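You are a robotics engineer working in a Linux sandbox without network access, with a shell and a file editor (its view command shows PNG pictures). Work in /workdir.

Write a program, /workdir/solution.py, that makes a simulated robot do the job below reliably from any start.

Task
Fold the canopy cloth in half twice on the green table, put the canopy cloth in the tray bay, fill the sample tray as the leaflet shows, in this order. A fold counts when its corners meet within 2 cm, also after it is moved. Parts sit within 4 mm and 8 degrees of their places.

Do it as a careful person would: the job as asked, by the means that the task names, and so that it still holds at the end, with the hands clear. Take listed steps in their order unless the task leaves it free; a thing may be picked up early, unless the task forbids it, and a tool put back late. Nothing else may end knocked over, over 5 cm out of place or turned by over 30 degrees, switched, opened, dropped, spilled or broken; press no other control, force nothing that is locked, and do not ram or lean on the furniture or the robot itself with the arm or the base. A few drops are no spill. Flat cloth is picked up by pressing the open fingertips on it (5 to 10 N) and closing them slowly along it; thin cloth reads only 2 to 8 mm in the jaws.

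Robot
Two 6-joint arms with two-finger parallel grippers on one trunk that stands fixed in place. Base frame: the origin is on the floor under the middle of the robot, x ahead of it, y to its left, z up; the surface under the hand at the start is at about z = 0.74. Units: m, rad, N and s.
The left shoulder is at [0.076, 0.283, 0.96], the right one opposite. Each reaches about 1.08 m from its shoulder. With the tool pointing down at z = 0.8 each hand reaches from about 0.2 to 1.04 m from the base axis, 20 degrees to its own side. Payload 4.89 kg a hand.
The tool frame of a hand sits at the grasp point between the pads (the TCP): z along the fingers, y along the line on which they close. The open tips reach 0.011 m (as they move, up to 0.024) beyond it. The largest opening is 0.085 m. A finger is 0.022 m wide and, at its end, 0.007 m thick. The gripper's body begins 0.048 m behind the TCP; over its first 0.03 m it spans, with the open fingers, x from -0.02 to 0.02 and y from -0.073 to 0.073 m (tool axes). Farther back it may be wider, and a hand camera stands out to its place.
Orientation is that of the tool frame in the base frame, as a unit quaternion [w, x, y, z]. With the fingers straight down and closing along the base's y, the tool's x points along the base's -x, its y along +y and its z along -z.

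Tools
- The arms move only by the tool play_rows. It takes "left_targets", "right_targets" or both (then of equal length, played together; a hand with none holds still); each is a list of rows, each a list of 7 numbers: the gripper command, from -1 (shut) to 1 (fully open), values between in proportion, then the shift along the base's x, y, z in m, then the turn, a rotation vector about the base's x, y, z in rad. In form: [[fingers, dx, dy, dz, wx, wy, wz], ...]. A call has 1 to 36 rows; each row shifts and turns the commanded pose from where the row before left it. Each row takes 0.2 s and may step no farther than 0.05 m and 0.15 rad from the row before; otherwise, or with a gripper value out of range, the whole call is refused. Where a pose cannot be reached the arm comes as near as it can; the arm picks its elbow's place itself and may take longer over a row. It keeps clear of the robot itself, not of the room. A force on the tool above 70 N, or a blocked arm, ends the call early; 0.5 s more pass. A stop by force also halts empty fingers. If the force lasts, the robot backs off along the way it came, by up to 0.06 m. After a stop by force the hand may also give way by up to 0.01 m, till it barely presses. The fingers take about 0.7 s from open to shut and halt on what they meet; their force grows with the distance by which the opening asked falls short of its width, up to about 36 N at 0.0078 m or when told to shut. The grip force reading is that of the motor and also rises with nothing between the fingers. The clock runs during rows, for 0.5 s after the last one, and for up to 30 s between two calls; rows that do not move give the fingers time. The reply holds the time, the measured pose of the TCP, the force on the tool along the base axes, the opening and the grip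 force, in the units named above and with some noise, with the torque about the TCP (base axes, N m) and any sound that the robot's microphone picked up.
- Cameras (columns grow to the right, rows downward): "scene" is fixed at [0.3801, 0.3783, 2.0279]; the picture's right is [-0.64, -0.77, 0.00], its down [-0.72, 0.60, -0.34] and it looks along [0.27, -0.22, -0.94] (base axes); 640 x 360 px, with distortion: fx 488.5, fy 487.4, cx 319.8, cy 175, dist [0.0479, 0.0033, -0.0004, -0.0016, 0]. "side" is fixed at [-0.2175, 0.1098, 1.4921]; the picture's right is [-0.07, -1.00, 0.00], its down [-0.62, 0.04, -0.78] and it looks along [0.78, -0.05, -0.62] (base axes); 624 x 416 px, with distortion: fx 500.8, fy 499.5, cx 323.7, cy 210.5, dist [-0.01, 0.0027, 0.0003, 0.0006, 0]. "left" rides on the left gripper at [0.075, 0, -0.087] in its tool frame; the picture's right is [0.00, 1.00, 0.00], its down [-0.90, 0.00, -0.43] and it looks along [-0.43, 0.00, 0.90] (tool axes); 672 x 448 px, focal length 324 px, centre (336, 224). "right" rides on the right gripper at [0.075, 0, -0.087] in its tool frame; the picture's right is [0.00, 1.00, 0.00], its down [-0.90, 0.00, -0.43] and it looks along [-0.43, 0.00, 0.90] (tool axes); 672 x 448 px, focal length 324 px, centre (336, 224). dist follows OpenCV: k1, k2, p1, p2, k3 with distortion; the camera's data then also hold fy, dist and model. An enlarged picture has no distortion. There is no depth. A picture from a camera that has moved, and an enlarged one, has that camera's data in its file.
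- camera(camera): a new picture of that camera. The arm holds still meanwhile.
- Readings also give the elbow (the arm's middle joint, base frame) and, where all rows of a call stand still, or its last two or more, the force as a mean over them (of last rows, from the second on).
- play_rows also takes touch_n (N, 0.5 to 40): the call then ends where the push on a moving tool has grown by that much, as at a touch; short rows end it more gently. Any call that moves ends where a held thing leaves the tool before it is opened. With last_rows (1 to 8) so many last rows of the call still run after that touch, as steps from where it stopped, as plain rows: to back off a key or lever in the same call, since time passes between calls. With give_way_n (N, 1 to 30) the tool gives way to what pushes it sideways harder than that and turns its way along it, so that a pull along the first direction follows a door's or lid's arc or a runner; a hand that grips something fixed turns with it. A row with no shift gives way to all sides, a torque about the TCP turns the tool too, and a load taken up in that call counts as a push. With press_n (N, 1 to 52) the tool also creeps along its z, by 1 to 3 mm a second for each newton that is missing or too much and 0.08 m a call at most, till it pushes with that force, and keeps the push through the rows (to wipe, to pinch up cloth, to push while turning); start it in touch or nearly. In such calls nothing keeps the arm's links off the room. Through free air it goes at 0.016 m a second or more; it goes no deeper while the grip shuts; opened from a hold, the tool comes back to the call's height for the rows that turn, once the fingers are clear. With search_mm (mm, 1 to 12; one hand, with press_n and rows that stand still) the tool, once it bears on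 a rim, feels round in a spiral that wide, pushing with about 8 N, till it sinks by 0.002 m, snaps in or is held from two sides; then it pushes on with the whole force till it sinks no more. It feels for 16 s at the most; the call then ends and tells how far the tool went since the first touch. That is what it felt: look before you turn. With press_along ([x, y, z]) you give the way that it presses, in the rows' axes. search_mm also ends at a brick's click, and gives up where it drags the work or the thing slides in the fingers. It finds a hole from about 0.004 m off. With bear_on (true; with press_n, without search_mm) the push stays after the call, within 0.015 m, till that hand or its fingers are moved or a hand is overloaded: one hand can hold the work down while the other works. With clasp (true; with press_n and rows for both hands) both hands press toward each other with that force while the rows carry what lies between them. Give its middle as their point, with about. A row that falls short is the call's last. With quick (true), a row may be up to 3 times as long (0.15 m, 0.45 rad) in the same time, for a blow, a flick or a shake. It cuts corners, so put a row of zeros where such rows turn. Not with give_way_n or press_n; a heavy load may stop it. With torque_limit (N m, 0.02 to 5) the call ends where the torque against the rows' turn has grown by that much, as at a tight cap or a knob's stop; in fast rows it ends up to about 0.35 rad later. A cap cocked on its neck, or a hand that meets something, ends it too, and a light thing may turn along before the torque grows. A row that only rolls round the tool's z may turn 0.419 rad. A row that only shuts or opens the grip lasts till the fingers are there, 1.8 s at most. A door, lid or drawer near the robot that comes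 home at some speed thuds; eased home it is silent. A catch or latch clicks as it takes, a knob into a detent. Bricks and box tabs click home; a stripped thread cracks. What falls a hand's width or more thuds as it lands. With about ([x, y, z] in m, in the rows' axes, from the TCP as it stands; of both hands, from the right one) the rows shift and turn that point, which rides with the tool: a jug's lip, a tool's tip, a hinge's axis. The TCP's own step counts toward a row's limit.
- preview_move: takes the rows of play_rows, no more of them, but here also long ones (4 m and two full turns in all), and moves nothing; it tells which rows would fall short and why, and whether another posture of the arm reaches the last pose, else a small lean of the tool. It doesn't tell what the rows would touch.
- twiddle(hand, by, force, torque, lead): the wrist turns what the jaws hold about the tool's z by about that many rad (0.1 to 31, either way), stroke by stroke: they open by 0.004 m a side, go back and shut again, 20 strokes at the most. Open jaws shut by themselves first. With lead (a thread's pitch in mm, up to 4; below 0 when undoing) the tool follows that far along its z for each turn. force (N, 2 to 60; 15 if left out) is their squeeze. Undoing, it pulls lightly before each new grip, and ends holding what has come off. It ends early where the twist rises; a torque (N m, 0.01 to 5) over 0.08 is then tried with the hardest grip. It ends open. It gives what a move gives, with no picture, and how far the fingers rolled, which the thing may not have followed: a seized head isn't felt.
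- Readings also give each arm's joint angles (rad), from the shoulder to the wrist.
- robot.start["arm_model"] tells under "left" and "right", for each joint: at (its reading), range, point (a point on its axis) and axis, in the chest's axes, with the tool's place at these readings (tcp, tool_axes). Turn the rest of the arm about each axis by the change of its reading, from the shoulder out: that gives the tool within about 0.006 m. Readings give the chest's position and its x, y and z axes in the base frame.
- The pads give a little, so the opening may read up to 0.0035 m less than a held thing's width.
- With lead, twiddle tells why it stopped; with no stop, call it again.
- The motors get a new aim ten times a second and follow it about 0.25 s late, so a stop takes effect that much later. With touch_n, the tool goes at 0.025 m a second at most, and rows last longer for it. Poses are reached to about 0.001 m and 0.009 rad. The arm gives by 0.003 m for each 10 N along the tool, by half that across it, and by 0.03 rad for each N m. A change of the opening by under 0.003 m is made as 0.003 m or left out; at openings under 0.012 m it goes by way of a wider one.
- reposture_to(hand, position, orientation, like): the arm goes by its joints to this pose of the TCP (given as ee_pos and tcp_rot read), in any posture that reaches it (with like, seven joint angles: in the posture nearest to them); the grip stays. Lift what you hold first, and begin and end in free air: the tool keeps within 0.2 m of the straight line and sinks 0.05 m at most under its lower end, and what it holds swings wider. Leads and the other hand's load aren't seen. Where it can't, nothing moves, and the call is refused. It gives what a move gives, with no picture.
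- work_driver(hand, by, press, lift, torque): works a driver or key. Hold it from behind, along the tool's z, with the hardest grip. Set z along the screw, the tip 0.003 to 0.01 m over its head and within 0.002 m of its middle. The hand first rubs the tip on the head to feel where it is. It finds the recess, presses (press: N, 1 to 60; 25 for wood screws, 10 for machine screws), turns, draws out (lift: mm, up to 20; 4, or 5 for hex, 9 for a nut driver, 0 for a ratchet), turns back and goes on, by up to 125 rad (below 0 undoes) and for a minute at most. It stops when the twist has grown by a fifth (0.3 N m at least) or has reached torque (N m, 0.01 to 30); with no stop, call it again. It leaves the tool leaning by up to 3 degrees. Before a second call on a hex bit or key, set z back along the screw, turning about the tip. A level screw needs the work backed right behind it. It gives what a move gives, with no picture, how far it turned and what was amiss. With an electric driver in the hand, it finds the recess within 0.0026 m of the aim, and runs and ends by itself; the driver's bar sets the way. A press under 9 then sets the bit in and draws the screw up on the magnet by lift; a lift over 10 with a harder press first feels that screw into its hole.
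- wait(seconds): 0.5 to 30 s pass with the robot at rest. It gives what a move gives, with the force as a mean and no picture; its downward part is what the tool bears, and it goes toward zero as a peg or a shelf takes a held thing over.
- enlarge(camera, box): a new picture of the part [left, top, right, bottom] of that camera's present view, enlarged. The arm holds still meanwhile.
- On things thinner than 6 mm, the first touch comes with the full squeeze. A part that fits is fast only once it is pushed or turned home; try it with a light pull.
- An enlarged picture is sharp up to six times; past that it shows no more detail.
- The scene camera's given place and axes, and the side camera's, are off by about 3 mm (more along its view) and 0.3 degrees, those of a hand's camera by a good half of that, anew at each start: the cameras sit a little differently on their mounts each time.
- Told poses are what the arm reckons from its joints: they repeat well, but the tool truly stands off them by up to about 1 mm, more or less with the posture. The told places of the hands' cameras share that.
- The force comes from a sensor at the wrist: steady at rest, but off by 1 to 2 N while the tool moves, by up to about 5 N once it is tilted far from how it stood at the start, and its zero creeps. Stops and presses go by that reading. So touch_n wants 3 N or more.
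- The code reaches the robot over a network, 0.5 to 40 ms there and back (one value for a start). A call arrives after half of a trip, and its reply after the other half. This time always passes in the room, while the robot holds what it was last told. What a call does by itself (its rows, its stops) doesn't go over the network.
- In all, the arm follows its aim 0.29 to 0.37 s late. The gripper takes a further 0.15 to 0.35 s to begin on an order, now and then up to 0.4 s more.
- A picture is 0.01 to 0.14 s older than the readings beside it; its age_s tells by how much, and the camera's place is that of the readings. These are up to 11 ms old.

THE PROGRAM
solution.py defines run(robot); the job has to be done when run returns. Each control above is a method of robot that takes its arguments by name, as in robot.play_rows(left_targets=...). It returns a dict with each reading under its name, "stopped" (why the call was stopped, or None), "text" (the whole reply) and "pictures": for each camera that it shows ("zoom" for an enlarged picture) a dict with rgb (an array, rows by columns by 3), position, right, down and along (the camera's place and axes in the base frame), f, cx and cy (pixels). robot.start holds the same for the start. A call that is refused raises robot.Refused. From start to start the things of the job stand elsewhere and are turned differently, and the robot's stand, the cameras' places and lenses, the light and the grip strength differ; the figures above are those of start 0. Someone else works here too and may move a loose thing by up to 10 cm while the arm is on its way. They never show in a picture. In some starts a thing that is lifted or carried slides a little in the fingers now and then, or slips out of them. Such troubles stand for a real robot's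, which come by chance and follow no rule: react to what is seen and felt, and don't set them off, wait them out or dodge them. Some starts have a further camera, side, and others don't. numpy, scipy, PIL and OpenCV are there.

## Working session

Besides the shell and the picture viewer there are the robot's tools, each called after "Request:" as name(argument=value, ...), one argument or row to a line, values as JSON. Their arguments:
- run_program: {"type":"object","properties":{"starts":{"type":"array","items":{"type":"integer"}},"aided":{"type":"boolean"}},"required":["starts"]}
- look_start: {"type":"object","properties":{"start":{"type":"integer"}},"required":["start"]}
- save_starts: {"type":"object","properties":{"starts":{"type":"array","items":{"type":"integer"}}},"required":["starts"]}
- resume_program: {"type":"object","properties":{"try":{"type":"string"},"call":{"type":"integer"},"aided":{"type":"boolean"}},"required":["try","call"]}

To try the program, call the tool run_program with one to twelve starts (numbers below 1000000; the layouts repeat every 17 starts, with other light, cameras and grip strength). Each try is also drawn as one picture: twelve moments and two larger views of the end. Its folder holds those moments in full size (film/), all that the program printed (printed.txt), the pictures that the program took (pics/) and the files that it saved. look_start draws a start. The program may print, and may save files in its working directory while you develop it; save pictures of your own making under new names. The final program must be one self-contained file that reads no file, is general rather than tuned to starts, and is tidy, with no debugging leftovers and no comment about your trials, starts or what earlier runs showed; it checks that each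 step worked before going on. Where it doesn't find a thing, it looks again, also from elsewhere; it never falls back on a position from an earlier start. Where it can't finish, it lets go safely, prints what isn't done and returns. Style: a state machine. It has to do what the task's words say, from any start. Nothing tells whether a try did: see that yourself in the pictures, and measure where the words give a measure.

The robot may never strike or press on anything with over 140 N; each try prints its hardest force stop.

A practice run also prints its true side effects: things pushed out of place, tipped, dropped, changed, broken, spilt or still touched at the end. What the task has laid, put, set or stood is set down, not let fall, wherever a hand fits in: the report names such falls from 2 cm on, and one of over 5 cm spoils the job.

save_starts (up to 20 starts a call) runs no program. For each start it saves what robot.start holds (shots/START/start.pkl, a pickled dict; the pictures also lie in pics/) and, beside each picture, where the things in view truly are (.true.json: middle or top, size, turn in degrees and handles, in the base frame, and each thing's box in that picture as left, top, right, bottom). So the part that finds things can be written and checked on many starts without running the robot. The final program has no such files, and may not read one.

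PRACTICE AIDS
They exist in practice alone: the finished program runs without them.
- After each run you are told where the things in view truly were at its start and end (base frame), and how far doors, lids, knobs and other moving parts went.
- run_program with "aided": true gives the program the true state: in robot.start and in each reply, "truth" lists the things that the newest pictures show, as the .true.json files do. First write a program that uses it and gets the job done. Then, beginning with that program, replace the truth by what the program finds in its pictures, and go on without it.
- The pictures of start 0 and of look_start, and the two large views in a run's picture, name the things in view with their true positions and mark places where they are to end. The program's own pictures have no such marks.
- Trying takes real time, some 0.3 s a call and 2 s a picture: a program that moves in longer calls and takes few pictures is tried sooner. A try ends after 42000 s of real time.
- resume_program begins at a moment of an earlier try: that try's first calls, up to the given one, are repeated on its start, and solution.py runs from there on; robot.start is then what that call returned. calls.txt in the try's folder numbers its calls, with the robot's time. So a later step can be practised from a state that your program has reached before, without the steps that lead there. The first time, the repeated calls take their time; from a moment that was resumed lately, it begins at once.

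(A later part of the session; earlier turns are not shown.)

```bash
cd /workdir/src; cat e_parts.py; cat ../t28.py; cat ../build.sh
```

```text
# ---------------------------------------------------------------- seeing the parts

class Kind:
    """A sort of part, made of convex pieces of (height, radius) in mm.

    Upright, the fingertips go down to hold; toppled, it is taken at its waist.
    It looks the same after a turn by period, or after any turn if that is None.
    """

    def __init__(self, pieces, hold, waist, period=None):
        self.pieces = [np.vstack([Edges.ring((0, 0), r, z, 32).points for z, r in piece]) / 1000 for piece in pieces]
        self.z, self.r = np.vstack(pieces).T / 1000
        self.height, self.radius = self.z[-1], self.r.max()
        self.hold, self.waist, self.period = hold, waist, period
        self.width = 2 * max(np.interp(hold, self.z, self.r), self.r[self.z >= hold].max())
        self.skin = np.vstack([Edges.ring((0, 0), np.interp(z, self.z, self.r), z, 12).points
                               for z in np.union1d(self.z, np.linspace(0, self.height, 8))])


KINDS = {
    "handle": Kind([[(0, 20), (76, 20), (78, 18.8)]], 0.055, 0.03, 2 * np.pi),
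    "runner": Kind([[(0, 14), (2, 15), (7, 15), (12, 10)], [(14, 9), (41, 9)], [(42, 11.2), (45, 11.2)]], 0.028, 0.023, np.pi / 4),
    "knob": Kind([[(0, 17.3), (18, 18), (25, 17.4), (31, 13.7), (36, 7.5), (38, 1)]], 0.0135, 0.016),
    "ferrule": Kind([[(0, 9), (3, 9.4), (12, 9.5), (25, 8.7), (40, 7), (55, 5)]], 0.016, 0.016),
    "finial": Kind([[(0, 12), (17, 12), (22, 11), (26, 8.3), (29, 4.3), (30, 1)]], 0.012, 0.013),
}

# Bounds of log(red / green), log(blue / green) and log(brightness), each less that of the table.
COLOURS = {
    "red": [(0.9, 3.0), (-0.4, 0.5), (-3.0, 0.2)],
    "black": [(-0.25, 0.35), (-0.25, 0.5), (-4.0, -0.9)],
    "blue": [(-1.0, 0.1), (0.55, 2.0), (-2.0, 0.3)],
    "yellow": [(0.25, 0.7), (-3.0, -0.6), (-1.2, 0.5)],
    "white": [(0.1, 0.4), (0.05, 0.42), (-0.6, 2.0)],
    "brown": [(0.35, 0.8), (-0.4, 0.28), (-1.6, 0.2)],
    "pink": [(0.5, 0.95), (0.33, 0.8), (-0.6, 1.0)],
    "gold": [(0.1, 0.7), (-3.0, -0.5), (-1.8, 0.3)],
    "silver": [(0.1, 0.4), (0.05, 0.45), (-0.7, 2.0)],
    "teal": [(-1.5, -0.2), (0.1, 0.55), (-1.2, 0.4)],
}

# The leaflet's steps: each part with its socket. The handles' buttons face the tray's label.
LEAFLET = [("red", "handle", 0), ("black", "handle", 1), ("blue", "handle", 2), ("yellow", "handle", 3),
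           ("black", "runner", 4), ("white", "runner", 7), ("brown", "knob", 5), ("pink", "knob", 6),
           ("brown", "ferrule", 8), ("gold", "ferrule", 11), ("silver", "finial", 9), ("teal", "finial", 10)]
BUTTON_HEADING = -np.pi / 2

# Half of the wire clip on a handle's top, whose closed end points to the button.
CLIP = np.array([(8.5, 0), (7.5, 4), (4.5, 6.5), (1, 7.3), (-3.5, 6.5), (-6.5, 4.7), (-8.3, 3), (-10.3, 4.5)]) / 1000


class Tints:
    """What a view shows: where the table or the tray's plate is bare, and where something strange covers them."""

    def __init__(self, view, tray, things=()):
        self.view = view.without(things)
        self.shades = np.sqrt(cv2.GaussianBlur(view.rgb.astype(np.float32), (0, 0), 1.0) / 255)
        green, colours = greenness(view.rgb), log_colours(view.rgb, 0.7)
        pixels = np.stack(np.meshgrid(np.arange(view.width), np.arange(view.height)), -1)
        if (green > 0.7).mean() > 0.05:
            tray.table_colour = np.median(colours[green > 0.7], 0)
        red, mid, blue = (colours - tray.table_colour).transpose(2, 0, 1)
        self.values = np.stack([red - mid, blue - mid, (red + mid + blue) / 3], -1)
        plate, vague = self._on_tray(tray, pixels)
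        on_table = inside(view.ground(pixels), TABLE - 0.008) & (view.ray(pixels)[..., 2] < 0)
        self.judged = (on_table & ~vague | (green > 0.7)).astype(np.float32)
        self.bare = np.maximum(green * (self.values[..., 2] > -1.0), plate) * self.judged
        self.strange = self.judged - self.bare

    def _on_tray(self, tray, pixels):
        """The pixels that show the bare plate, and those of the tray on which a part would not stand out."""
        spots = tray.frame.from_base(self.view.ground(pixels, PLATE))[..., :2]
        over = inside(spots, TRAY + 0.008) | inside(tray.frame.from_base(self.view.ground(pixels)), TRAY + 0.004)
        label = inside(spots, (0.103, 0.018), (0, -0.171))
        plain = inside(spots, (0.186, 0.172), (0, -0.086)) & ~label
        for centre, radius in SOCKETS:
            plain[over] &= np.linalg.norm(spots[over] - centre, axis=-1) > radius + 0.002
        sample = self.values[plain & (self.view.free > 0)]
        off = self.values - (np.median(sample, 0) if len(sample) > 200 else [0.25, 0.28, -0.2])
        tint = np.hypot(off[..., 0], off[..., 1])
        clear = (tint > 0.3 + 0.25 * label) | (off[..., 2] > 0.3) & ~label
        cloth = (spots[..., 1] > -0.005) & (off[..., 1] - off[..., 0] > 0.15)
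        return plain & (tint < 0.2) & (np.abs(off[..., 2] + 0.25) < 0.55), over & (cloth | ~plain & ~clear)

    def match(self, colour):
        low, high = np.array(COLOURS[colour], np.float32).T
        return cv2.inRange(self.values, low, high) / np.float32(255) * self.strange

    def strange_area(self, centre, reach):
        """How much of the table around centre is covered by something unknown."""
        grid = Grid(centre[:2] - reach, centre[:2] + reach, 0.002)
        points = grid.points()
        covered = self.view.shows(points) & (self.view.sample(points, self.strange) > 0.7) & inside(points, TABLE - 0.03)
        return ndimage.binary_opening(covered, iterations=2).sum() * grid.step ** 2


class Part:
    """One of the samples: where its foot is, if that is known, where its axis points, and how it is turned."""

    SLIDING, TUMBLING = np.array([1, 1, 0, 0, 0]), np.ones(5)

    def __init__(self, colour, kind, socket):
        self.name, self.colour, self.kind, self.socket = f"{colour} {kind}", colour, KINDS[kind], socket
        self.foot, self.axes, self.turn = None, np.eye(3), None
        self.seated = self.doubtful = False
        self.not_at = []

    def placed(self, points):
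        return self.foot + np.asarray(points) @ self.axes.T

    def points(self):
        return self.placed(self.kind.skin)

    def middle(self):
        return self.placed(0.45 * self.kind.height * UP)

    def tilt(self):
        return float(np.arccos(np.clip(self.axes[2, 2], -1, 1)))

    def upright(self):
        return self.tilt() < 0.2

    def block(self):
        span = self.kind.height * self.axes[:2, 2]
        return Block(self.foot[:2] + span / 2, (norm(span), 0.0), self.points()[:, 2].max(), heading(span), self.kind.radius)

    def posed(self, middle, axes):
        """A copy of the part with its middle there."""
        part = copy.copy(self)
        part.foot, part.axes, part.turn = middle - 0.45 * self.kind.height * axes[:, 2], axes, None
        return part

    def standing(self, foot):
        return self.posed(foot + 0.45 * self.kind.height * UP, np.eye(3))

    def inverted(self):
        return self.posed(self.placed(0.55 * self.kind.height * UP), self.axes * [1, -1, -1])

    def take_pose(self, other):
        self.foot, self.axes, self.turn = other.foot, other.axes, other.turn

    # -- fitting its outline

    def _nudged(self, change):
        """A copy that is shifted, and tipped so that its ends shift by as much, about its middle."""
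        spin = Rotation.from_rotvec(self.axes[:, :2] @ change[3:] / (0.5 * self.kind.height))
        return self.posed(self.middle() + change[:3], spin.as_matrix() @ self.axes)

    def _outline(self, view, spacing):
        """Points on its outline in the view, in its own axes, and their outward normals in the picture."""
        rims = []
        for piece in self.kind.pieces:
            pixels = view.pixel(self.placed(piece))
            order = cv2.convexHull(pixels.astype(np.float32), returnPoints=False)[:, 0]
            sides = pixels[np.roll(order, -1)] - pixels[order]
            lengths = np.linalg.norm(sides, axis=1) + 1e-9
            rims.append((piece[order], pixels[order], sides[:, ::-1] * [1, -1] / lengths[:, None], lengths))
        found = []
        for points, _, normals, lengths in rims:
            marks = np.interp(np.arange(0, lengths.sum(), spacing), np.cumsum([0, *lengths]), np.arange(len(lengths) + 1))
            k = marks.astype(int) % len(lengths)
            points = points[k] + (marks % 1)[:, None] * (np.roll(points, -1, 0) - points)[k]
            pixels = view.pixel(self.placed(points))[:, None]
            outer = np.all([((pixels - corners) * out).sum(-1).max(1) > -0.3 for _, corners, out, _ in rims], 0)
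            found.append(np.hstack([points, normals[k]])[outer])
        return np.hsplit(np.vstack(found), [3])

    def _probe(self, tints, cover, reach):
        """Across each point of its outline, how well the edge would fit at 81 steps; and the steps per change of pose."""
        view = tints.view
        scale = view.focal[0] / max((self.middle() - view.eye) @ view.axes[2], 0.05)
        points, normals = self._outline(view, 0.0015 * scale)
        pixels, step = view.pixel(self.placed(points)), scale * reach / 28
        probes = (pixels[:, None] + step * np.arange(-40, 41)[:, None] * normals[:, None]).astype(np.float32)
        shades, cover, free = (cv2.remap(image, probes, None, cv2.INTER_LINEAR) for image in (tints.shades, cover, view.free))
        blur = max(0.8, 1.0 / step)
        slope = np.linalg.norm(ndimage.gaussian_filter1d(shades, blur, 1, order=1), axis=-1) * blur
        edge = np.clip((slope - ndimage.gaussian_filter1d(slope, 3 * blur, 1)) / 0.008 - 0.25, 0, 1)
        edge = ndimage.gaussian_filter1d(ndimage.maximum_filter1d(edge, 5, 1), 1.5, 1)
        band = int(np.clip(0.003 * scale / step, 4, 12))
        region = ndimage.correlate1d(cover, [1 / band] * band + [0] + [-1 / band] * band, 1)
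        seen = ndimage.minimum_filter1d(free, 9, 1)
        moves = [((view.pixel(self._nudged(1e-4 * way).placed(points)) - pixels) * normals).sum(1) for way in np.eye(5)]
        return seen * (edge + 0.6 * region) / 1.6, seen[:, 40], np.array(moves) / (1e-4 * step)

    def fitted(self, sights, reaches, freedom):
        """A copy of the part whose outline fits these (Tints, cover) best, near its pose; and how well, 1 at best."""
        part, score, chance = self, 0.0, np.random.default_rng(0)
        sights = [(tints, cover) for tints, cover in sights if tints.view.frames(self.points())]
        for reach in reaches if sights else ():
            merits, seen, moves = zip(*[part._probe(tints, cover, reach) for tints, cover in sights])
            merits, seen, moves = np.vstack(merits), np.concatenate(seen), np.hstack(moves)
            best, spread = np.zeros(5), 0.35 * reach * freedom
            for _ in range(4):
                changes = np.vstack([best, best + spread * chance.standard_normal((200, 5))])
                steps = np.clip(np.rint(40 + changes @ moves), 0, 80).astype(int)
                scores = merits[np.arange(len(merits)), steps].sum(1) / max(seen.sum(), 0.4 * len(seen))
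                scores -= 0.02 * (np.linalg.norm(changes, axis=1) / reach) ** 2
                best, score, spread = changes[scores.argmax()], scores.max(), 0.45 * spread
            part = part._nudged(best)
        return part, float(score)

    def covers(self, sights):
        """Each of these Tints with a picture of how likely the part is what it shows."""
        return [(tints, 0.4 * tints.strange + 0.6 * tints.match(self.colour)) for tints in sights]

    # -- finding it

    def _colour_score(self, sights, grid, levels, heights):
        """For each cell, how much of the part's colour shows at these heights over it: 1 at best, under 0 if bare."""
        total, weight = 0.0, 0.0
        near, wide = 0.4 * self.kind.radius / grid.step, int(6 * (self.kind.radius + self.kind.height / 4) / grid.step)
        for tints in sights:
            layers = np.dstack([tints.match(self.colour), tints.bare, tints.judged]) * tints.view.free[..., None]
            for z in heights:
                hits, bare, seen = tints.view.sample(grid.points() + (levels + z)[..., None] * UP, layers).transpose(2, 0, 1)
                total += cv2.GaussianBlur(hits - 0.7 * bare, (0, 0), near) - 2 * cv2.blur(hits, (wide, wide))
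                weight += cv2.GaussianBlur(seen, (0, 0), near)
        return total / np.maximum(weight, len(heights))

    def find(self, sights, tray):
        """Puts the part, upright, where its colour and shape show best; False if they show nowhere."""
        grid = Grid([-0.3, FRONT], TABLE / 2, 0.003)
        points, covers = grid.points(), self.covers(sights)
        levels = PLATE * (tray.block().beside(points) < 0)
        score = np.maximum(*(self._colour_score(sights, grid, levels, heights)
                             for heights in (np.array([0.3, 0.6, 0.9]) * self.kind.height, [self.kind.radius])))
        for spot in self.not_at:
            score[np.linalg.norm(points[..., :2] - spot[:2], axis=-1) < 0.025] = 0
        found = []
        for _ in range(4):
            _, top, _, cell = cv2.minMaxLoc(score)
            if top < 0.08:
                break
            part, shape = self.standing(at(grid.place(cell), levels[cell[::-1]])).fitted(covers, (0.02, 0.01), self.SLIDING)
            unmoved = self.foot is not None and norm((part.foot - self.foot)[:2]) < 0.01
            if top + shape > 0.55:
                found.append((top + shape + 0.3 * unmoved, unmoved, part))
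            score[np.linalg.norm(points[..., :2] - grid.place(cell), axis=-1) < 0.025] = 0
        if not found:
            self.foot, self.doubtful, self.not_at = None, True, []
            return False
        _, unmoved, part = max(found, key=lambda entry: entry[0])
        self.doubtful |= self.foot is not None and not unmoved
        self.take_pose(part)
        return True

    def examine(self, sights):
        """Finds how the part lies near its place from close pictures from several sides; gives how well that fits."""
        covers = self.covers(sights)
        grid = Grid(self.middle()[:2] - 0.051, self.middle()[:2] + 0.051, 0.003)
        cells = np.array([grid.points(z) for z in np.arange(0.003, 0.08, 0.003)])
        votes = sum(tints.view.sample(cells.reshape(-1, cells.shape[2], 3), (cover - 2 * tints.bare) * tints.view.free)
                    for tints, cover in covers).reshape(cells.shape[:3])
        votes = ndimage.gaussian_filter(np.maximum(votes, 0) ** 2, 0.3 * self.kind.radius / grid.step)
        labels, _ = ndimage.label(votes >= 0.6 * votes.max())
        middle = cells[labels == labels.flat[votes.argmax()]].mean(0)
        starts = [Rotation.from_euler("yz", [tilt, 360 * k / count], degrees=True).as_matrix()
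                  for tilt, count in ((0, 1), (45, 6), (90, 12), (135, 6), (180, 1)) for k in range(count)]
        parts = [self.posed(middle, axes) for axes in starts]
        for reaches, kept in (((0.014, 0.01), 7), ((0.01, 0.006, 0.004), 3), ((0.004, 0.003), 1)):
            fits = sorted((part.fitted(covers, reaches, self.TUMBLING) for part in parts), key=lambda fit: -fit[1])
            parts = [part for part, _ in fits[:kept]]
        self.take_pose(parts[0])
        return fits[0][1]

    # -- its turn

    def read_turn(self, view):
        """Reads its turn off a close picture; False if it is a handle whose top does not show there."""
        if self.kind is KINDS["runner"]:
            self.turn = self.notch_turn(view)
        if self.kind is KINDS["handle"]:
            self.turn, shine = self.clip_turn(view)
            return shine > 0.06
        return True

    def clip_turn(self, view):
        """Where the wire clip on a handle's top points, and how clearly it shows."""
        half = np.vstack([np.linspace(a, b, 4) for a, b in zip(CLIP, CLIP[1:])])
        wire = np.vstack([half, half * [1, -1]])
        grid = Grid([-0.015] * 2, [0.015] * 2, 0.0002)
        top = cv2.GaussianBlur(view.sample(self.placed(grid.points(self.kind.height - 0.001)), brightness(view.rgb)), (0, 0), 0.8)
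        top = cv2.GaussianBlur(ndimage.grey_closing(top, 11) - ndimage.grey_opening(top, 11), (0, 0), 1.5)
        shifts = Grid([-0.0024] * 2, [0.0024] * 2, 0.0003).points()[..., :2].reshape(-1, 1, 2)
        shine, turn = max((grid.read(top, shifts + turned(wire, turn)).mean(1).max(), turn)
                          for turn in np.radians(np.arange(0, 360, 1.5)))
        return turn, shine - np.median(top)

    def notch_turn(self, view):
        """Where one of the eight notches in a runner's foot points."""
        ring = Edges.ring(self.foot, 0.0138, self.foot[2] + 0.005, 192)
        angles = np.arctan2(ring.normals[:, 1], ring.normals[:, 0])
        facing = np.clip(np.cos(angles - heading(view.eye - self.foot)) + 0.5, 0, 1)
        shade = view.sample(ring.points[None], log_colours(view.rgb, 1.0))[0].mean(-1)
        shade = (shade - ndimage.uniform_filter1d(shade, 24, mode="wrap")) * facing
        return float(np.angle(-shade @ np.exp(8j * angles))) / 8


def find_parts(parts, views, tray, things):
    """Finds the loose parts, the biggest first; what a found one covers counts no more for the others."""
    sights = [Tints(view, tray, things + [part for part in parts if part.seated]) for view in views]
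    for part in sorted(parts, key=lambda part: (-part.kind.radius * part.kind.height, part.colour == "black")):
        if not part.seated and part.find(sights, tray):
            for tints in sights:
                tints.view.hide(part.middle() + 0.85 * (part.points() - part.middle()))
# planner feasibility for toppled parts, no rendering: python3 t28.py layouts
from fake import *
import time
g=load_src('a_base.py','b_scene.py','e_parts.py','f_fill.py');globals().update({k:v for k,v in g.items() if k[0]!='_'})
def setup(n):
    rig=Rig(Fake(n,None));F=rig.frame=Frame(*table(n));F.yaw=wrap(F.yaw+np.pi*(F.origin[:2]@left_of(toward(F.yaw))<0));F=rig.frame=Frame(F.origin,F.yaw)
    TT={k.replace(' sample',''):t for k,t in start_truth(n).items()};tr=Tray();tr.frame=Frame([.225,-.118,0],0)
    import pdata
    fs=[f for k in (n,n+17) for d in glob.glob('runs/02[0129]_start%d'%k) for f in sorted(glob.glob(d+'/view_*_left.pkl'))[1:2]]
    t=TT.get('leaflet');L=None
    if t: L=Leaflet(Frame(at(F.from_base(t['centre'])-[0,.0965,0],0),np.radians(t['yaw'])-F.yaw))
    elif fs: v=pdata.loadv(fs[0])[0];v.__class__=View;L=Leaflet.search(v)
    else: L=Leaflet.search(View(rig.robot.start['pictures']['scene'],F))
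    if not L: print('no leaflet');L=Leaflet(Frame([.08,.1,0],0))
    rig.blocks={'table':Block((0,0),TABLE,0.),'leaflet':L}
    f=Filler(rig,tr)
    for p in f.parts: p.foot=at(F.from_base(TT[p.name]['centre']),0);p.turn=np.radians(TT[p.name]['yaw'])-F.yaw if p.kind.period else None
    f.note_places();return rig,f
def loadv(*a): pass
if __name__=='__main__':
  for n in map(int,sys.argv[2:]):
    rig,f=setup(n);rng=np.random.default_rng(n);out=[];t0=time.time()
    for p in f.parts:
        s=''
        if sys.argv[1]=='lie':
            while 1:
                xy=p.foot[:2]+rng.random()*(f.planner.home(p).foot-p.foot)[:2]+rng.normal(0,.02,2);z=PLATE*(f.tray.block().beside(at(xy,0))<0)
                q=p.posed(at(xy,p.kind.radius+z),Rotation.from_euler('yz',[np.pi/2,rng.uniform(0,7)]).as_matrix())
                if min(b.gap(q.points()).min() for k,b in rig.blocks.items() if k!=p.name)>-.001 and inside(xy,TABLE-.02): break
            p.take_pose(q);s='(%d,%d)'%tuple(xy*1000)
        for k in range(5):
            m=f.planner.move(p)
            if m is None: s+='X';break
            a=m.start.on(p);fk=rig.robot;b=rig.frame.to_base(a.p);x,y,z,w=(Rotation.from_euler('z',rig.frame.yaw)*a.rot).as_quat();rig.last=dict(rig.last,right_ee_pos=b,right_tcp_rot=[w,x,y,z])
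            way=f.planner.way(p,m);rm=min(rig.room('right',q,m.end.width,[p.name]) for q in way);st=max(rig.posture('right',q).stretch for q in way)
            s+=('S%s'%('%.1f'%m.start.pitch if m.start.pitch else '') if m.seats else 'E' if m.start.width==p.kind.height else 'L' if m.goal.tilt()>1 else 'A' if p.upright() else 'U')+('[r%d]'%(rm*1000) if rm<.005 else '')+('[s%.2f]'%st if st>.985 else '')
            if m.seats: break
            p.take_pose(m.goal);p.turn=rng.uniform(0,7) if p.kind.period else None
        p.seated=True;f.note_places();out.append(s if sys.argv[1]!='lie' or 'X' in s or '[' in s else s.split(')')[1])
    print(n,'%.0fs'%(time.time()-t0),' '.join(out),flush=True)
#!/bin/bash
# build.sh a b c -> solution.py ; stdin appended if "-" is given
cd /workdir/src; cat "$@" > /workdir/solution.py; python3 -m py_compile /workdir/solution.py
```

```bash
cd /workdir/src; cat b_scene.py; cat c_sheet.py
```

```text
# ---------------------------------------------------------------- seeing the table and the tray

TABLE_HEIGHT = 0.74
TABLE = np.array([1.2, 0.68])
FRONT = -TABLE[1] / 2
TRAY = np.array([0.212, 0.37])
RIM, PLATE, FLOOR = 0.024, 0.018, 0.005
BAY = np.array([0.0, 0.092])
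BAY_SIZE = np.array([0.2, 0.174])
SOCKETS = [(np.array([x, y]), width / 2)
           for y, widths in ((-0.023, (0.041, 0.041)), (-0.083, (0.031, 0.0364)), (-0.143, (0.02, 0.025)))
           for x, width in zip((-0.075, -0.025, 0.025, 0.075), widths + widths[::-1])]


def log_colours(rgb, blur=0.0):
    rgb = rgb.astype(np.float32)
    return np.log((cv2.GaussianBlur(rgb, (0, 0), blur) if blur else rgb) + 4)


def greenness(rgb):
    """About 1 on the table's own colour, 0 on anything else."""
    red, green, blue = log_colours(rgb, 0.7).transpose(2, 0, 1)
    excess = green - np.maximum(red, blue)
    level = np.median(excess[excess > 0.1]) if (excess > 0.1).any() else 1.0
    return np.clip(excess / level, 0, 1).astype(np.float32)


def brightness(rgb):
    return np.sqrt(rgb.astype(np.float32).mean(-1) / 255)


def locate(grid, layers, reach, yaws):
    """Where, and how turned, stencils fit best on maps; layers are (map, stencil). Gives (score, xy, yaw)."""
    reach = round(reach / grid.step) * grid.step
    points = Grid([-reach] * 2, [reach] * 2, grid.step).points()[..., :2]
    best = (-np.inf, None, 0.0)
    for yaw in yaws:
        score = 0
        for image, stencil in layers:
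            weights = stencil(turned(points, -yaw)).astype(np.float32)
            score = score + cv2.filter2D(image.astype(np.float32), -1, weights / np.abs(weights).sum(),
                                         borderType=cv2.BORDER_CONSTANT)
        _, top, _, cell = cv2.minMaxLoc(score)
        if top > best[0]:
            best = (top, grid.place(cell), yaw)
    return best


class Edges:
    """Points on the edges of a thing, in its own frame, with normals toward the brighter side."""

    def __init__(self, points, normals):
        self.points, self.normals = np.array(points), np.array(normals)

    @staticmethod
    def line(start, end, z, count):
        """A straight edge that is brighter on its left."""
        normal = at(left_of(unit(np.subtract(end, start))), 0)
        return Edges(np.linspace(at(start, z), at(end, z), count), [normal] * count)

    @staticmethod
    def ring(centre, radius, z, count=24):
        normals = np.array([at(toward(angle), 0) for angle in np.arange(count) * 2 * np.pi / count])
        return Edges(at(centre, z) + radius * normals, normals)

    @staticmethod
    def joined(pieces):
        return Edges(np.vstack([e.points for e in pieces]), np.vstack([e.normals for e in pieces]))

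    def find(self, view, image, frame, reach, least):
        """The edges that the picture shows within reach of where the frame has them, with their pixels."""
        steps = np.linspace(-reach, reach, 41)
        probes = frame.to_base(self.points[:, None] + steps[:, None] * self.normals[:, None])
        pixel_step = np.median(np.linalg.norm(np.diff(view.pixel(probes), axis=1), axis=-1))
        blur = max(1.0, 1.0 / pixel_step)
        slope = ndimage.gaussian_filter1d(view.sample(probes, image), blur, axis=1, order=1, mode="nearest")
        if image.ndim == 3:
            slope = np.linalg.norm(slope, axis=-1)
        rows, peak = np.arange(len(slope)), slope[:, 1:-1].argmax(1) + 1
        before, top, after = (slope[rows, peak + k] for k in (-1, 0, 1))
        good = view.shows(probes).all(1) & (top * blur * 2.5 > least) & (top > np.maximum(before, after))
        shift = np.clip((after - before) / np.maximum(2 * (2 * top - before - after), 1e-9), -1, 1)
        spots = self.points + (steps[peak] + shift * (steps[1] - steps[0]))[:, None] * self.normals
        return Edges(self.points[good], self.normals[good]), view.pixel(frame.to_base(spots[good]))

    def misfit(self, view, pixels, frame):
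        heights = frame.origin[2] + self.points[:, 2:]
        return ((frame.from_base(view.ground(pixels, heights)) - self.points) * self.normals).sum(1)


def align(frame, view, layers, reaches, tolerance, turning=True):
    """Fits the frame to edges; layers are (edges, image, least step). Gives it with the number that fit."""
    misfit, free = np.array([]), np.array([1, 1, turning])
    for reach in reaches:
        found = [edges.find(view, image, frame, reach, least) for edges, image, least in layers]
        edges, pixels = Edges.joined([e for e, _ in found]), np.vstack([p for _, p in found])
        if len(pixels) < 10:
            return frame, 0
        fit = optimize.least_squares(
            lambda v: np.append(edges.misfit(view, pixels, frame.nudged(*v * free)), 0.02 * v * [1, 1, 0.1]),
            np.zeros(3), loss="cauchy", f_scale=max(tolerance / 2, reach / 8))
        frame, misfit = frame.nudged(*fit.x * free), fit.fun[:-3]
    return frame, int((np.abs(misfit) < tolerance).sum())


def find_table(views):
    """The frame at the middle of the table's top, y away from the robot, or None."""
    grid = Grid([-0.4, -1.2], [2.0, 1.2], 0.008)
    points = grid.points(TABLE_HEIGHT)
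    evidence = sum(view.shows(points) * np.where(view.sample(points, greenness(view.rgb)) > 0.5, 1.0, -0.4)
                   for view in views)
    layers = [(evidence, lambda p: inside(p, TABLE))]
    _, _, yaw = locate(grid, layers, 0.7, np.radians(np.arange(0, 180, 3)))
    score, xy, yaw = locate(grid, layers, 0.7, yaw + np.radians(np.arange(-2, 2.1, 0.5)))
    if score < 0.15:
        return None
    return Frame(at(xy, TABLE_HEIGHT), wrap(yaw + np.pi * (xy @ left_of(toward(yaw)) < 0)))


def table_error(view):
    """How the table's edges lie off the view's frame, or None if too little of them is seen."""
    x, y = TABLE / 2
    corners = [(-x, y), (-x, -y), (x, -y), (x, y)]
    edges = Edges.joined([Edges.line(a, b, 0.0, int(norm(np.subtract(a, b)) * 100)) for a, b in zip(corners, corners[1:])])
    hidden_side = ((view.eye - edges.points) * edges.normals).sum(1) > -0.02
    edges = Edges(edges.points[hidden_side], edges.normals[hidden_side])
    frame, count = align(Frame([0, 0, 0], 0), view, [(edges, greenness(view.rgb), 0.3)], (0.025, 0.01), 0.002)
    return frame if count >= 25 else None


def front_edge(view, x):
    """The y of the table's front edge at x, as a view from over the table shows it, or None."""
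    edges = Edges.line((x - 0.2, FRONT), (x + 0.2, FRONT), 0.0, 60)
    frame, count = align(Frame([0, 0, 0], 0), view, [(edges, greenness(view.rgb), 0.3)], (0.018, 0.006), 0.0015)
    return float(frame.to_base([x, FRONT, 0.0])[1]) if count >= 15 else None


class Leaflet(Block):
    """The leaflet: a board that leans back from its foot. The frame is at the middle of that foot."""

    WIDTH, DEPTH, HEIGHT, SLANT = 0.42, 0.195, 0.267, 0.55

    def __init__(self, frame):
        super().__init__(frame.to_base([0, self.DEPTH / 2, 0]), (self.WIDTH, self.DEPTH), self.HEIGHT, frame.yaw)
        self.frame = frame

    def points(self):
        side = [(0, 0), (self.SLANT * self.HEIGHT, self.HEIGHT), (self.DEPTH, 0)]
        return self.frame.to_base([(x, y, z) for x in (-self.WIDTH / 2, self.WIDTH / 2) for y, z in side])

    def gap(self, points):
        x, y, z = np.moveaxis(self.frame.from_base(points), -1, 0)
        aside = np.abs(x) - self.WIDTH / 2
        off = np.max([(self.SLANT * z - y) / np.hypot(1, self.SLANT), z - self.HEIGHT, y - self.DEPTH], 0)
        return np.hypot(np.maximum(aside, 0), np.maximum(off, 0)) + np.minimum(np.maximum(aside, off), 0)

    def refined(self, view):
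        """The leaflet where this picture shows its lower edges, or itself if it does not."""
        x, z = self.WIDTH / 2, np.linspace(0.005, 0.11, 25)
        sides = [Edges(np.column_stack([np.full_like(z, side * x), self.SLANT * z, z]), [(side, 0, 0)] * len(z)) for side in (-1, 1)]
        edges = Edges.joined(sides + [Edges.line((x, 0), (-x, 0), 0.0, 40)])
        frame, count = align(self.frame, view, [(edges, greenness(view.rgb), 0.3)], (0.015, 0.005), 0.002)
        return Leaflet(frame) if count >= 30 else self

    @staticmethod
    def search(view):
        """The leaflet as this picture shows it, or None."""
        grid = Grid(-TABLE / 2, TABLE / 2, 0.004)
        points = grid.points()
        green = view.shows(points) * (2 * view.sample(points, greenness(view.rgb)) - 1)

        def foot(p):
            board = inside(p, (Leaflet.WIDTH, 0.04), (0, 0.02))
            return 3.0 * (inside(p, (Leaflet.WIDTH + 0.05, 0.056), (0, 0.012)) & ~board) - board

        _, xy, yaw = locate(grid, [(green, foot)], 0.26, np.radians(np.arange(-16, 17, 2)))
        guess = Leaflet(Frame(at(xy, 0), yaw))
        leaflet = guess.refined(view)
        return None if leaflet is guess else leaflet


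class Tray:
    """Where the sample tray lies, and which of its sockets are still open."""

    def __init__(self):
        self.frame = None
        self.open = set(range(len(SOCKETS)))
        self.table_colour = np.log([105.0, 140.0, 100.0])

    def place(self, xy, z=0.0):
        return self.frame.to_base(at(xy, z))

    def block(self):
        return Block(self.frame.origin, TRAY, RIM, self.frame.yaw)

    def plate_edges(self):
        label = [(-0.0483, -0.165), (-0.0483, -0.1768), (0.0483, -0.1768), (0.0483, -0.165)]
        return Edges.joined([Edges.ring(*SOCKETS[k], PLATE) for k in self.open]
                            + [Edges.line((0.09, 0.0034), (-0.09, 0.0034), PLATE, 36)]
                            + [Edges.line(a, b, PLATE, 8) for a, b in zip(label, label[1:] + label[:1])])

    def rim_edges(self, view):
        x, y = TRAY / 2
        sides = []
        for start, end in (((-x, 0.01 - y), (-x, y - 0.01)), ((x, y - 0.01), (x, 0.01 - y)),
                           ((x - 0.01, -y), (0.01 - x, -y))):
            side = Edges.line(start, end, 0.0, 16)
            if (self.frame.from_base(view.eye) - side.points[0]) @ side.normals[0] < 0:
                side.points[:, 2] = RIM - 0.001
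            sides.append(side)
        return Edges.joined(sides)

    def search(self, view):
        """Looks for the tray all over the table, or near where it was if it has been seen before."""
        grid = Grid(-TABLE / 2 - 0.03, TABLE / 2, 0.004)
        points = grid.points(PLATE)
        seen = view.shows(points)
        green = seen * (2 * view.sample(points, greenness(view.rgb)) - 1)
        light = view.sample(points, brightness(view.rgb))
        detail = seen * np.clip((light - cv2.GaussianBlur(light, (0, 0), 5)) / 0.06, -1, 1)

        def outline(p):
            return 3.0 * (inside(p, TRAY + 0.04) & ~inside(p, TRAY + 0.01)) - inside(p, TRAY)

        def plate(p):
            holes = sum(np.linalg.norm(p - SOCKETS[k][0], axis=-1) < SOCKETS[k][1] for k in self.open)
            return inside(p, (0.2, 0.18), (0, -0.085)) - 2.5 * holes - inside(p, (0.2, 0.03), (0, 0.02))

        known = self.frame
        yaws = known.yaw + np.radians(np.arange(-32, 33, 2)) if known else np.radians(np.arange(-180, 180, 4))
        _, xy, yaw = locate(grid, [(green, outline), (detail, plate)], 0.24, yaws)
        self.frame = Frame(at(xy, 0), yaw)
        if (not known or norm(self.frame.origin - known.origin) < 0.15) and self.follow(view, (0.01, 0.005, 0.003)):
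            return True
        self.frame = known
        return False

    def follow(self, view, reaches=(0.005, 0.0025)):
        """Refines the tray's place; False if the picture does not show it near where it was."""
        light, green = brightness(view.rgb), greenness(view.rgb)
        plate = self.plate_edges()
        frame, count = align(self.frame, view, [(plate, light, 0.04), (self.rim_edges(view), green, 0.3)], reaches, 0.001)
        if count < max(30, 0.45 * view.shows(frame.to_base(plate.points)).sum()):
            return False
        self.frame = frame
        return True

    def calibrate(self, views):
        """How the camera of these views truly sits on its mount, from how they show the sockets."""
        rings = Edges.joined([Edges.ring(*SOCKETS[k], PLATE) for k in self.open])
        found = [(view, *rings.find(view, brightness(view.rgb), self.frame, 0.003, 0.04))
                 for view in views if self.follow(view, (0.008, 0.004))]
        if len(found) < 3:
            return np.zeros(6)
        spread = np.array([0.002] * 3 + [0.004] * 3 + [0.02, 0.02, 0.05, 0.001])

        def misfit(v):
            frame = self.frame.nudged(*v[6:])
            return np.concatenate([edges.misfit(view.remounted(v[:6]), pixels, frame) / 0.0015
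                                   for view, edges, pixels in found] + [v / spread])

        fit = optimize.least_squares(misfit, np.zeros(10), x_scale=spread, loss="soft_l1")
        self.frame = self.frame.nudged(*fit.x[6:9])
        return fit.x[:6]


# ---------------------------------------------------------------- seeing the cloth

SIDE = 0.28
STRIPE_INSETS = (0.022, 0.033)
STRIPE_WIDTH = 0.012
STRIPE_PITCH = 0.056


def strip_end(view, frame):
    """The frame moved onto the far right corner of the cloth, if the picture shows that near it."""
    edges = Edges.joined([Edges.line((0.0, -0.07), (0.0, -0.01), 0.003, 20), Edges.line((-0.01, 0.0), (-0.12, 0.0), 0.003, 30)])
    found, count = align(frame, view, [(edges, 1 - greenness(view.rgb), 0.3)], (0.025, 0.008), 0.003)
    return found if count >= 32 else frame


class Tip:
    """A point of the cloth's outline, its two edges, and how like one of its own corners it looks."""

    def __init__(self, xy, edges, likeness):
        self.xy, self.edges, self.likeness = xy, edges, likeness
        self.inward = unit(edges[0] + edges[1])
        self.angle = float(np.arccos(np.clip(edges[0] @ edges[1], -1, 1)))


class Sheet:
    """The cloth as one picture shows it, mapped onto the table."""

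    def __init__(self, view, centre, reach, tray, height=0.003):
        self.grid = Grid(np.asarray(centre[:2]) - reach, np.asarray(centre[:2]) + reach, 0.001)
        points = self.grid.points(height)
        self.rgb = view.sample(points)
        self.seen = ndimage.binary_erosion(view.shows(points)) & inside(points, TABLE + [0.0, 0.2])
        self.on_green = (points[..., 1] > FRONT + 0.003) & (tray.block().beside(points) > 0.008)
        red, green, blue = log_colours(self.rgb, 1.0).transpose(2, 0, 1)
        self.stripes = green - blue + 1.5 * (green - red)
        self.mask = self._cut_out(blue - green, blue - red)
        self.area = self.mask.sum() * self.grid.step ** 2
        self.found = self.area > 0.006
        if self.found:
            rows, columns = np.nonzero(self.mask)
            self.middle = self.grid.place([columns.mean(), rows.mean()])
            self.whole = not (ndimage.binary_dilation(self.mask, iterations=3) & ~self.seen).any()
            self.outline = self._trace()
            self.depth = cv2.distanceTransform(self.mask.astype(np.uint8), cv2.DIST_L2, 5) * self.grid.step

    def _cut_out(self, blueness, depth):
        if not self.seen.any():
            return self.seen
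        table = self.seen & (blueness < np.percentile(blueness[self.seen], 10) + 0.08)
        blueness, depth = blueness - np.median(blueness[table]), depth - np.median(depth[table])
        sure = self.seen & (blueness > 0.55) & (depth > 0.5)
        likely = (sure | self.seen & self.on_green & (blueness > 0.4) & (depth > 0.22)).astype(np.uint8)
        labels, count = ndimage.label(cv2.morphologyEx(likely, cv2.MORPH_OPEN, np.ones((3, 3), np.uint8)))
        votes = np.bincount(labels[sure], minlength=count + 1)
        votes[0] = 0
        if votes.max() < 200:
            return np.zeros_like(sure)
        return ndimage.binary_fill_holes(labels == votes.argmax())

    def _trace(self):
        """The outline, counter-clockwise, a point to each millimetre."""
        contours, _ = cv2.findContours(self.mask.astype(np.uint8), cv2.RETR_EXTERNAL, cv2.CHAIN_APPROX_NONE)
        line = max(contours, key=len)
        line = line[::1 if cv2.contourArea(line, oriented=True) > 0 else -1, 0].astype(float)
        line = ndimage.gaussian_filter1d(line, 1.0, axis=0, mode="wrap")
        along = np.concatenate([[0], np.cumsum(np.linalg.norm(np.diff(line, axis=0), axis=1))])
        marks = np.arange(0, along[-1], 1.0)
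        return self.grid.place(np.stack([np.interp(marks, along, line[:, k]) for k in (0, 1)], -1))

    def covers(self, xy):
        return self.grid.read(self.mask.astype(np.float32), xy)

    def unmoved(self, view):
        """Whether another picture still shows the table around the outline, and not within it."""
        green = greenness(view.rgb)
        inward = (np.roll(self.outline, -5, 0) - np.roll(self.outline, 5, 0)) @ [[0, 100], [-100, 0]]
        within, around = (np.column_stack([self.outline + shift * inward, np.full(len(inward), 0.004)])[None]
                          for shift in (0.008, -0.008))
        colours = log_colours(view.sample(around))
        wrong = (view.sample(within, green) > 0.6) | (colours[..., 2] - colours[..., 0] > 0.7)
        seen = view.shows(within) & view.shows(around)
        return (wrong & seen).sum() <= 0.12 * seen.sum()

    def corners(self):
        """Where four straight lines along its sides meet, counter-clockwise from the near left."""
        box = cv2.boxPoints(cv2.minAreaRect(self.outline.astype(np.float32))).astype(float)
        box = np.array(sorted(box, key=lambda corner: heading(corner - box.mean(0))))
        for _ in range(2):
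            lines = []
            for a, b in zip(box, np.roll(box, -1, 0)):
                along, off = turned(self.outline - a, -heading(b - a)).T
                near = (np.abs(along / norm(b - a) - 0.5) < 0.42) & (off < 0.045)
                if near.sum() < 20:
                    return box
                lines.append(cv2.fitLine(self.outline[near].astype(np.float32), cv2.DIST_L1, 0, 1e-4, 1e-3).ravel())
            normals = np.array([left_of(line[:2]) for line in lines])
            offsets = np.array([normal @ line[2:] for normal, line in zip(normals, lines)])
            box = np.array([np.linalg.lstsq(normals[[k - 1, k]], offsets[[k - 1, k]], rcond=None)[0] for k in range(4)])
        return box

    def sides(self):
        """The lengths of its near, right, far and left sides."""
        corners = self.corners()
        return np.linalg.norm(np.roll(corners, -1, 0) - corners, axis=1)

    def flaws(self):
        """How far each corner falls short of that of the cloth laid flat."""
        short = np.maximum(SIDE - self.sides(), 0)
        missing = np.linalg.norm(self.outline - self.corners()[:, None], axis=-1).min(1)
        return missing + 0.6 * np.maximum(short, np.roll(short, 1))

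    def stripe_offset(self, xy, way, band=0.01):
        """How far from xy, along way, the nearest stripe crosses."""
        steps = np.linspace(-STRIPE_PITCH, STRIPE_PITCH, 113)
        patch = xy + steps[:, None, None] * way + np.linspace(-band, band, 21)[None, :, None] * left_of(way)
        profile = self.grid.read(self.stripes, patch).mean(1) * np.hanning(len(steps))
        return float(np.angle(profile @ np.exp(2j * np.pi * steps / STRIPE_PITCH))) * STRIPE_PITCH / (2 * np.pi)

    def carried_to(self, other, turn):
        """The map of places on this sheet to those on the other, which is it after a slide and about this turn."""
        rows, columns = np.nonzero(self.mask[::6, ::6])
        spots = self.grid.place(6 * np.column_stack([columns, rows])) - self.middle
        turn = max(turn + np.radians(np.arange(-45, 46, 5)),
                   key=lambda t: other.covers(other.middle + turned(spots, t)).mean() - 0.03 * abs(t - turn))
        return lambda xy: other.middle + turned(xy - self.middle, turn)

    def _angles(self, span):
        back, on = (np.roll(self.outline, k, 0) - self.outline for k in (span, -span))
        return np.arctan2(on[:, 0] * back[:, 1] - on[:, 1] * back[:, 0], (on * back).sum(1)) % (2 * np.pi)

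    def tips(self):
        line = self.outline
        angle = np.minimum(self._angles(18), self._angles(45) + 0.1)
        sharpest = (angle == ndimage.minimum_filter1d(angle, 31, mode="wrap")) & (angle < 2.35)
        clear = ndimage.binary_erosion(self.seen, iterations=6).astype(np.float32)
        tips = []
        for k in np.nonzero(sharpest & (self.grid.read(clear, line) > 0.5))[0]:
            edges = [unit(line[(k + sense * 30) % len(line)] - line[(k + sense * 4) % len(line)]) for sense in (1, -1)]
            xy = line[k] - 0.001 * unit(edges[0] + edges[1])
            tips.append(Tip(xy, edges, self._corner_likeness(xy, edges)))
        return tips

    def _corner_likeness(self, xy, edges):
        """At its own corners, the cloth's first stripes cross at set distances from both edges."""
        steps = np.arange(0.004, 0.047, 0.002)
        patch = xy + steps[:, None, None] * edges[0] + steps[None, :, None] * edges[1]
        inside = self.covers(patch) > 0.5
        if inside.mean() < 0.7:
            return 0.0
        seen = self.grid.read(self.stripes, patch)[inside]
        seen = unit(seen - seen.mean())
        insets = np.arange(0.014, 0.04, 0.0015)
        trust = np.exp(-0.5 * (np.abs(insets[:, None] + 0.001 - STRIPE_INSETS).min(1) / 0.007) ** 2)
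        bands = np.clip((STRIPE_WIDTH / 2 - np.abs(steps - insets[:, None])) / 0.005 + 0.5, 0, 1)
        drawn = np.maximum(bands[:, None, :, None], bands[None, :, None, :])[:, :, inside]
        drawn = drawn - drawn.mean(-1, keepdims=True)
        match = drawn @ seen / (np.linalg.norm(drawn, axis=-1) + 1e-9)
        square = np.exp(-0.5 * (np.arcsin(np.clip(edges[0] @ edges[1], -1, 1)) / 0.45) ** 2)
        return float(max((match * trust * trust[:, None]).max(), 0) * square)
```

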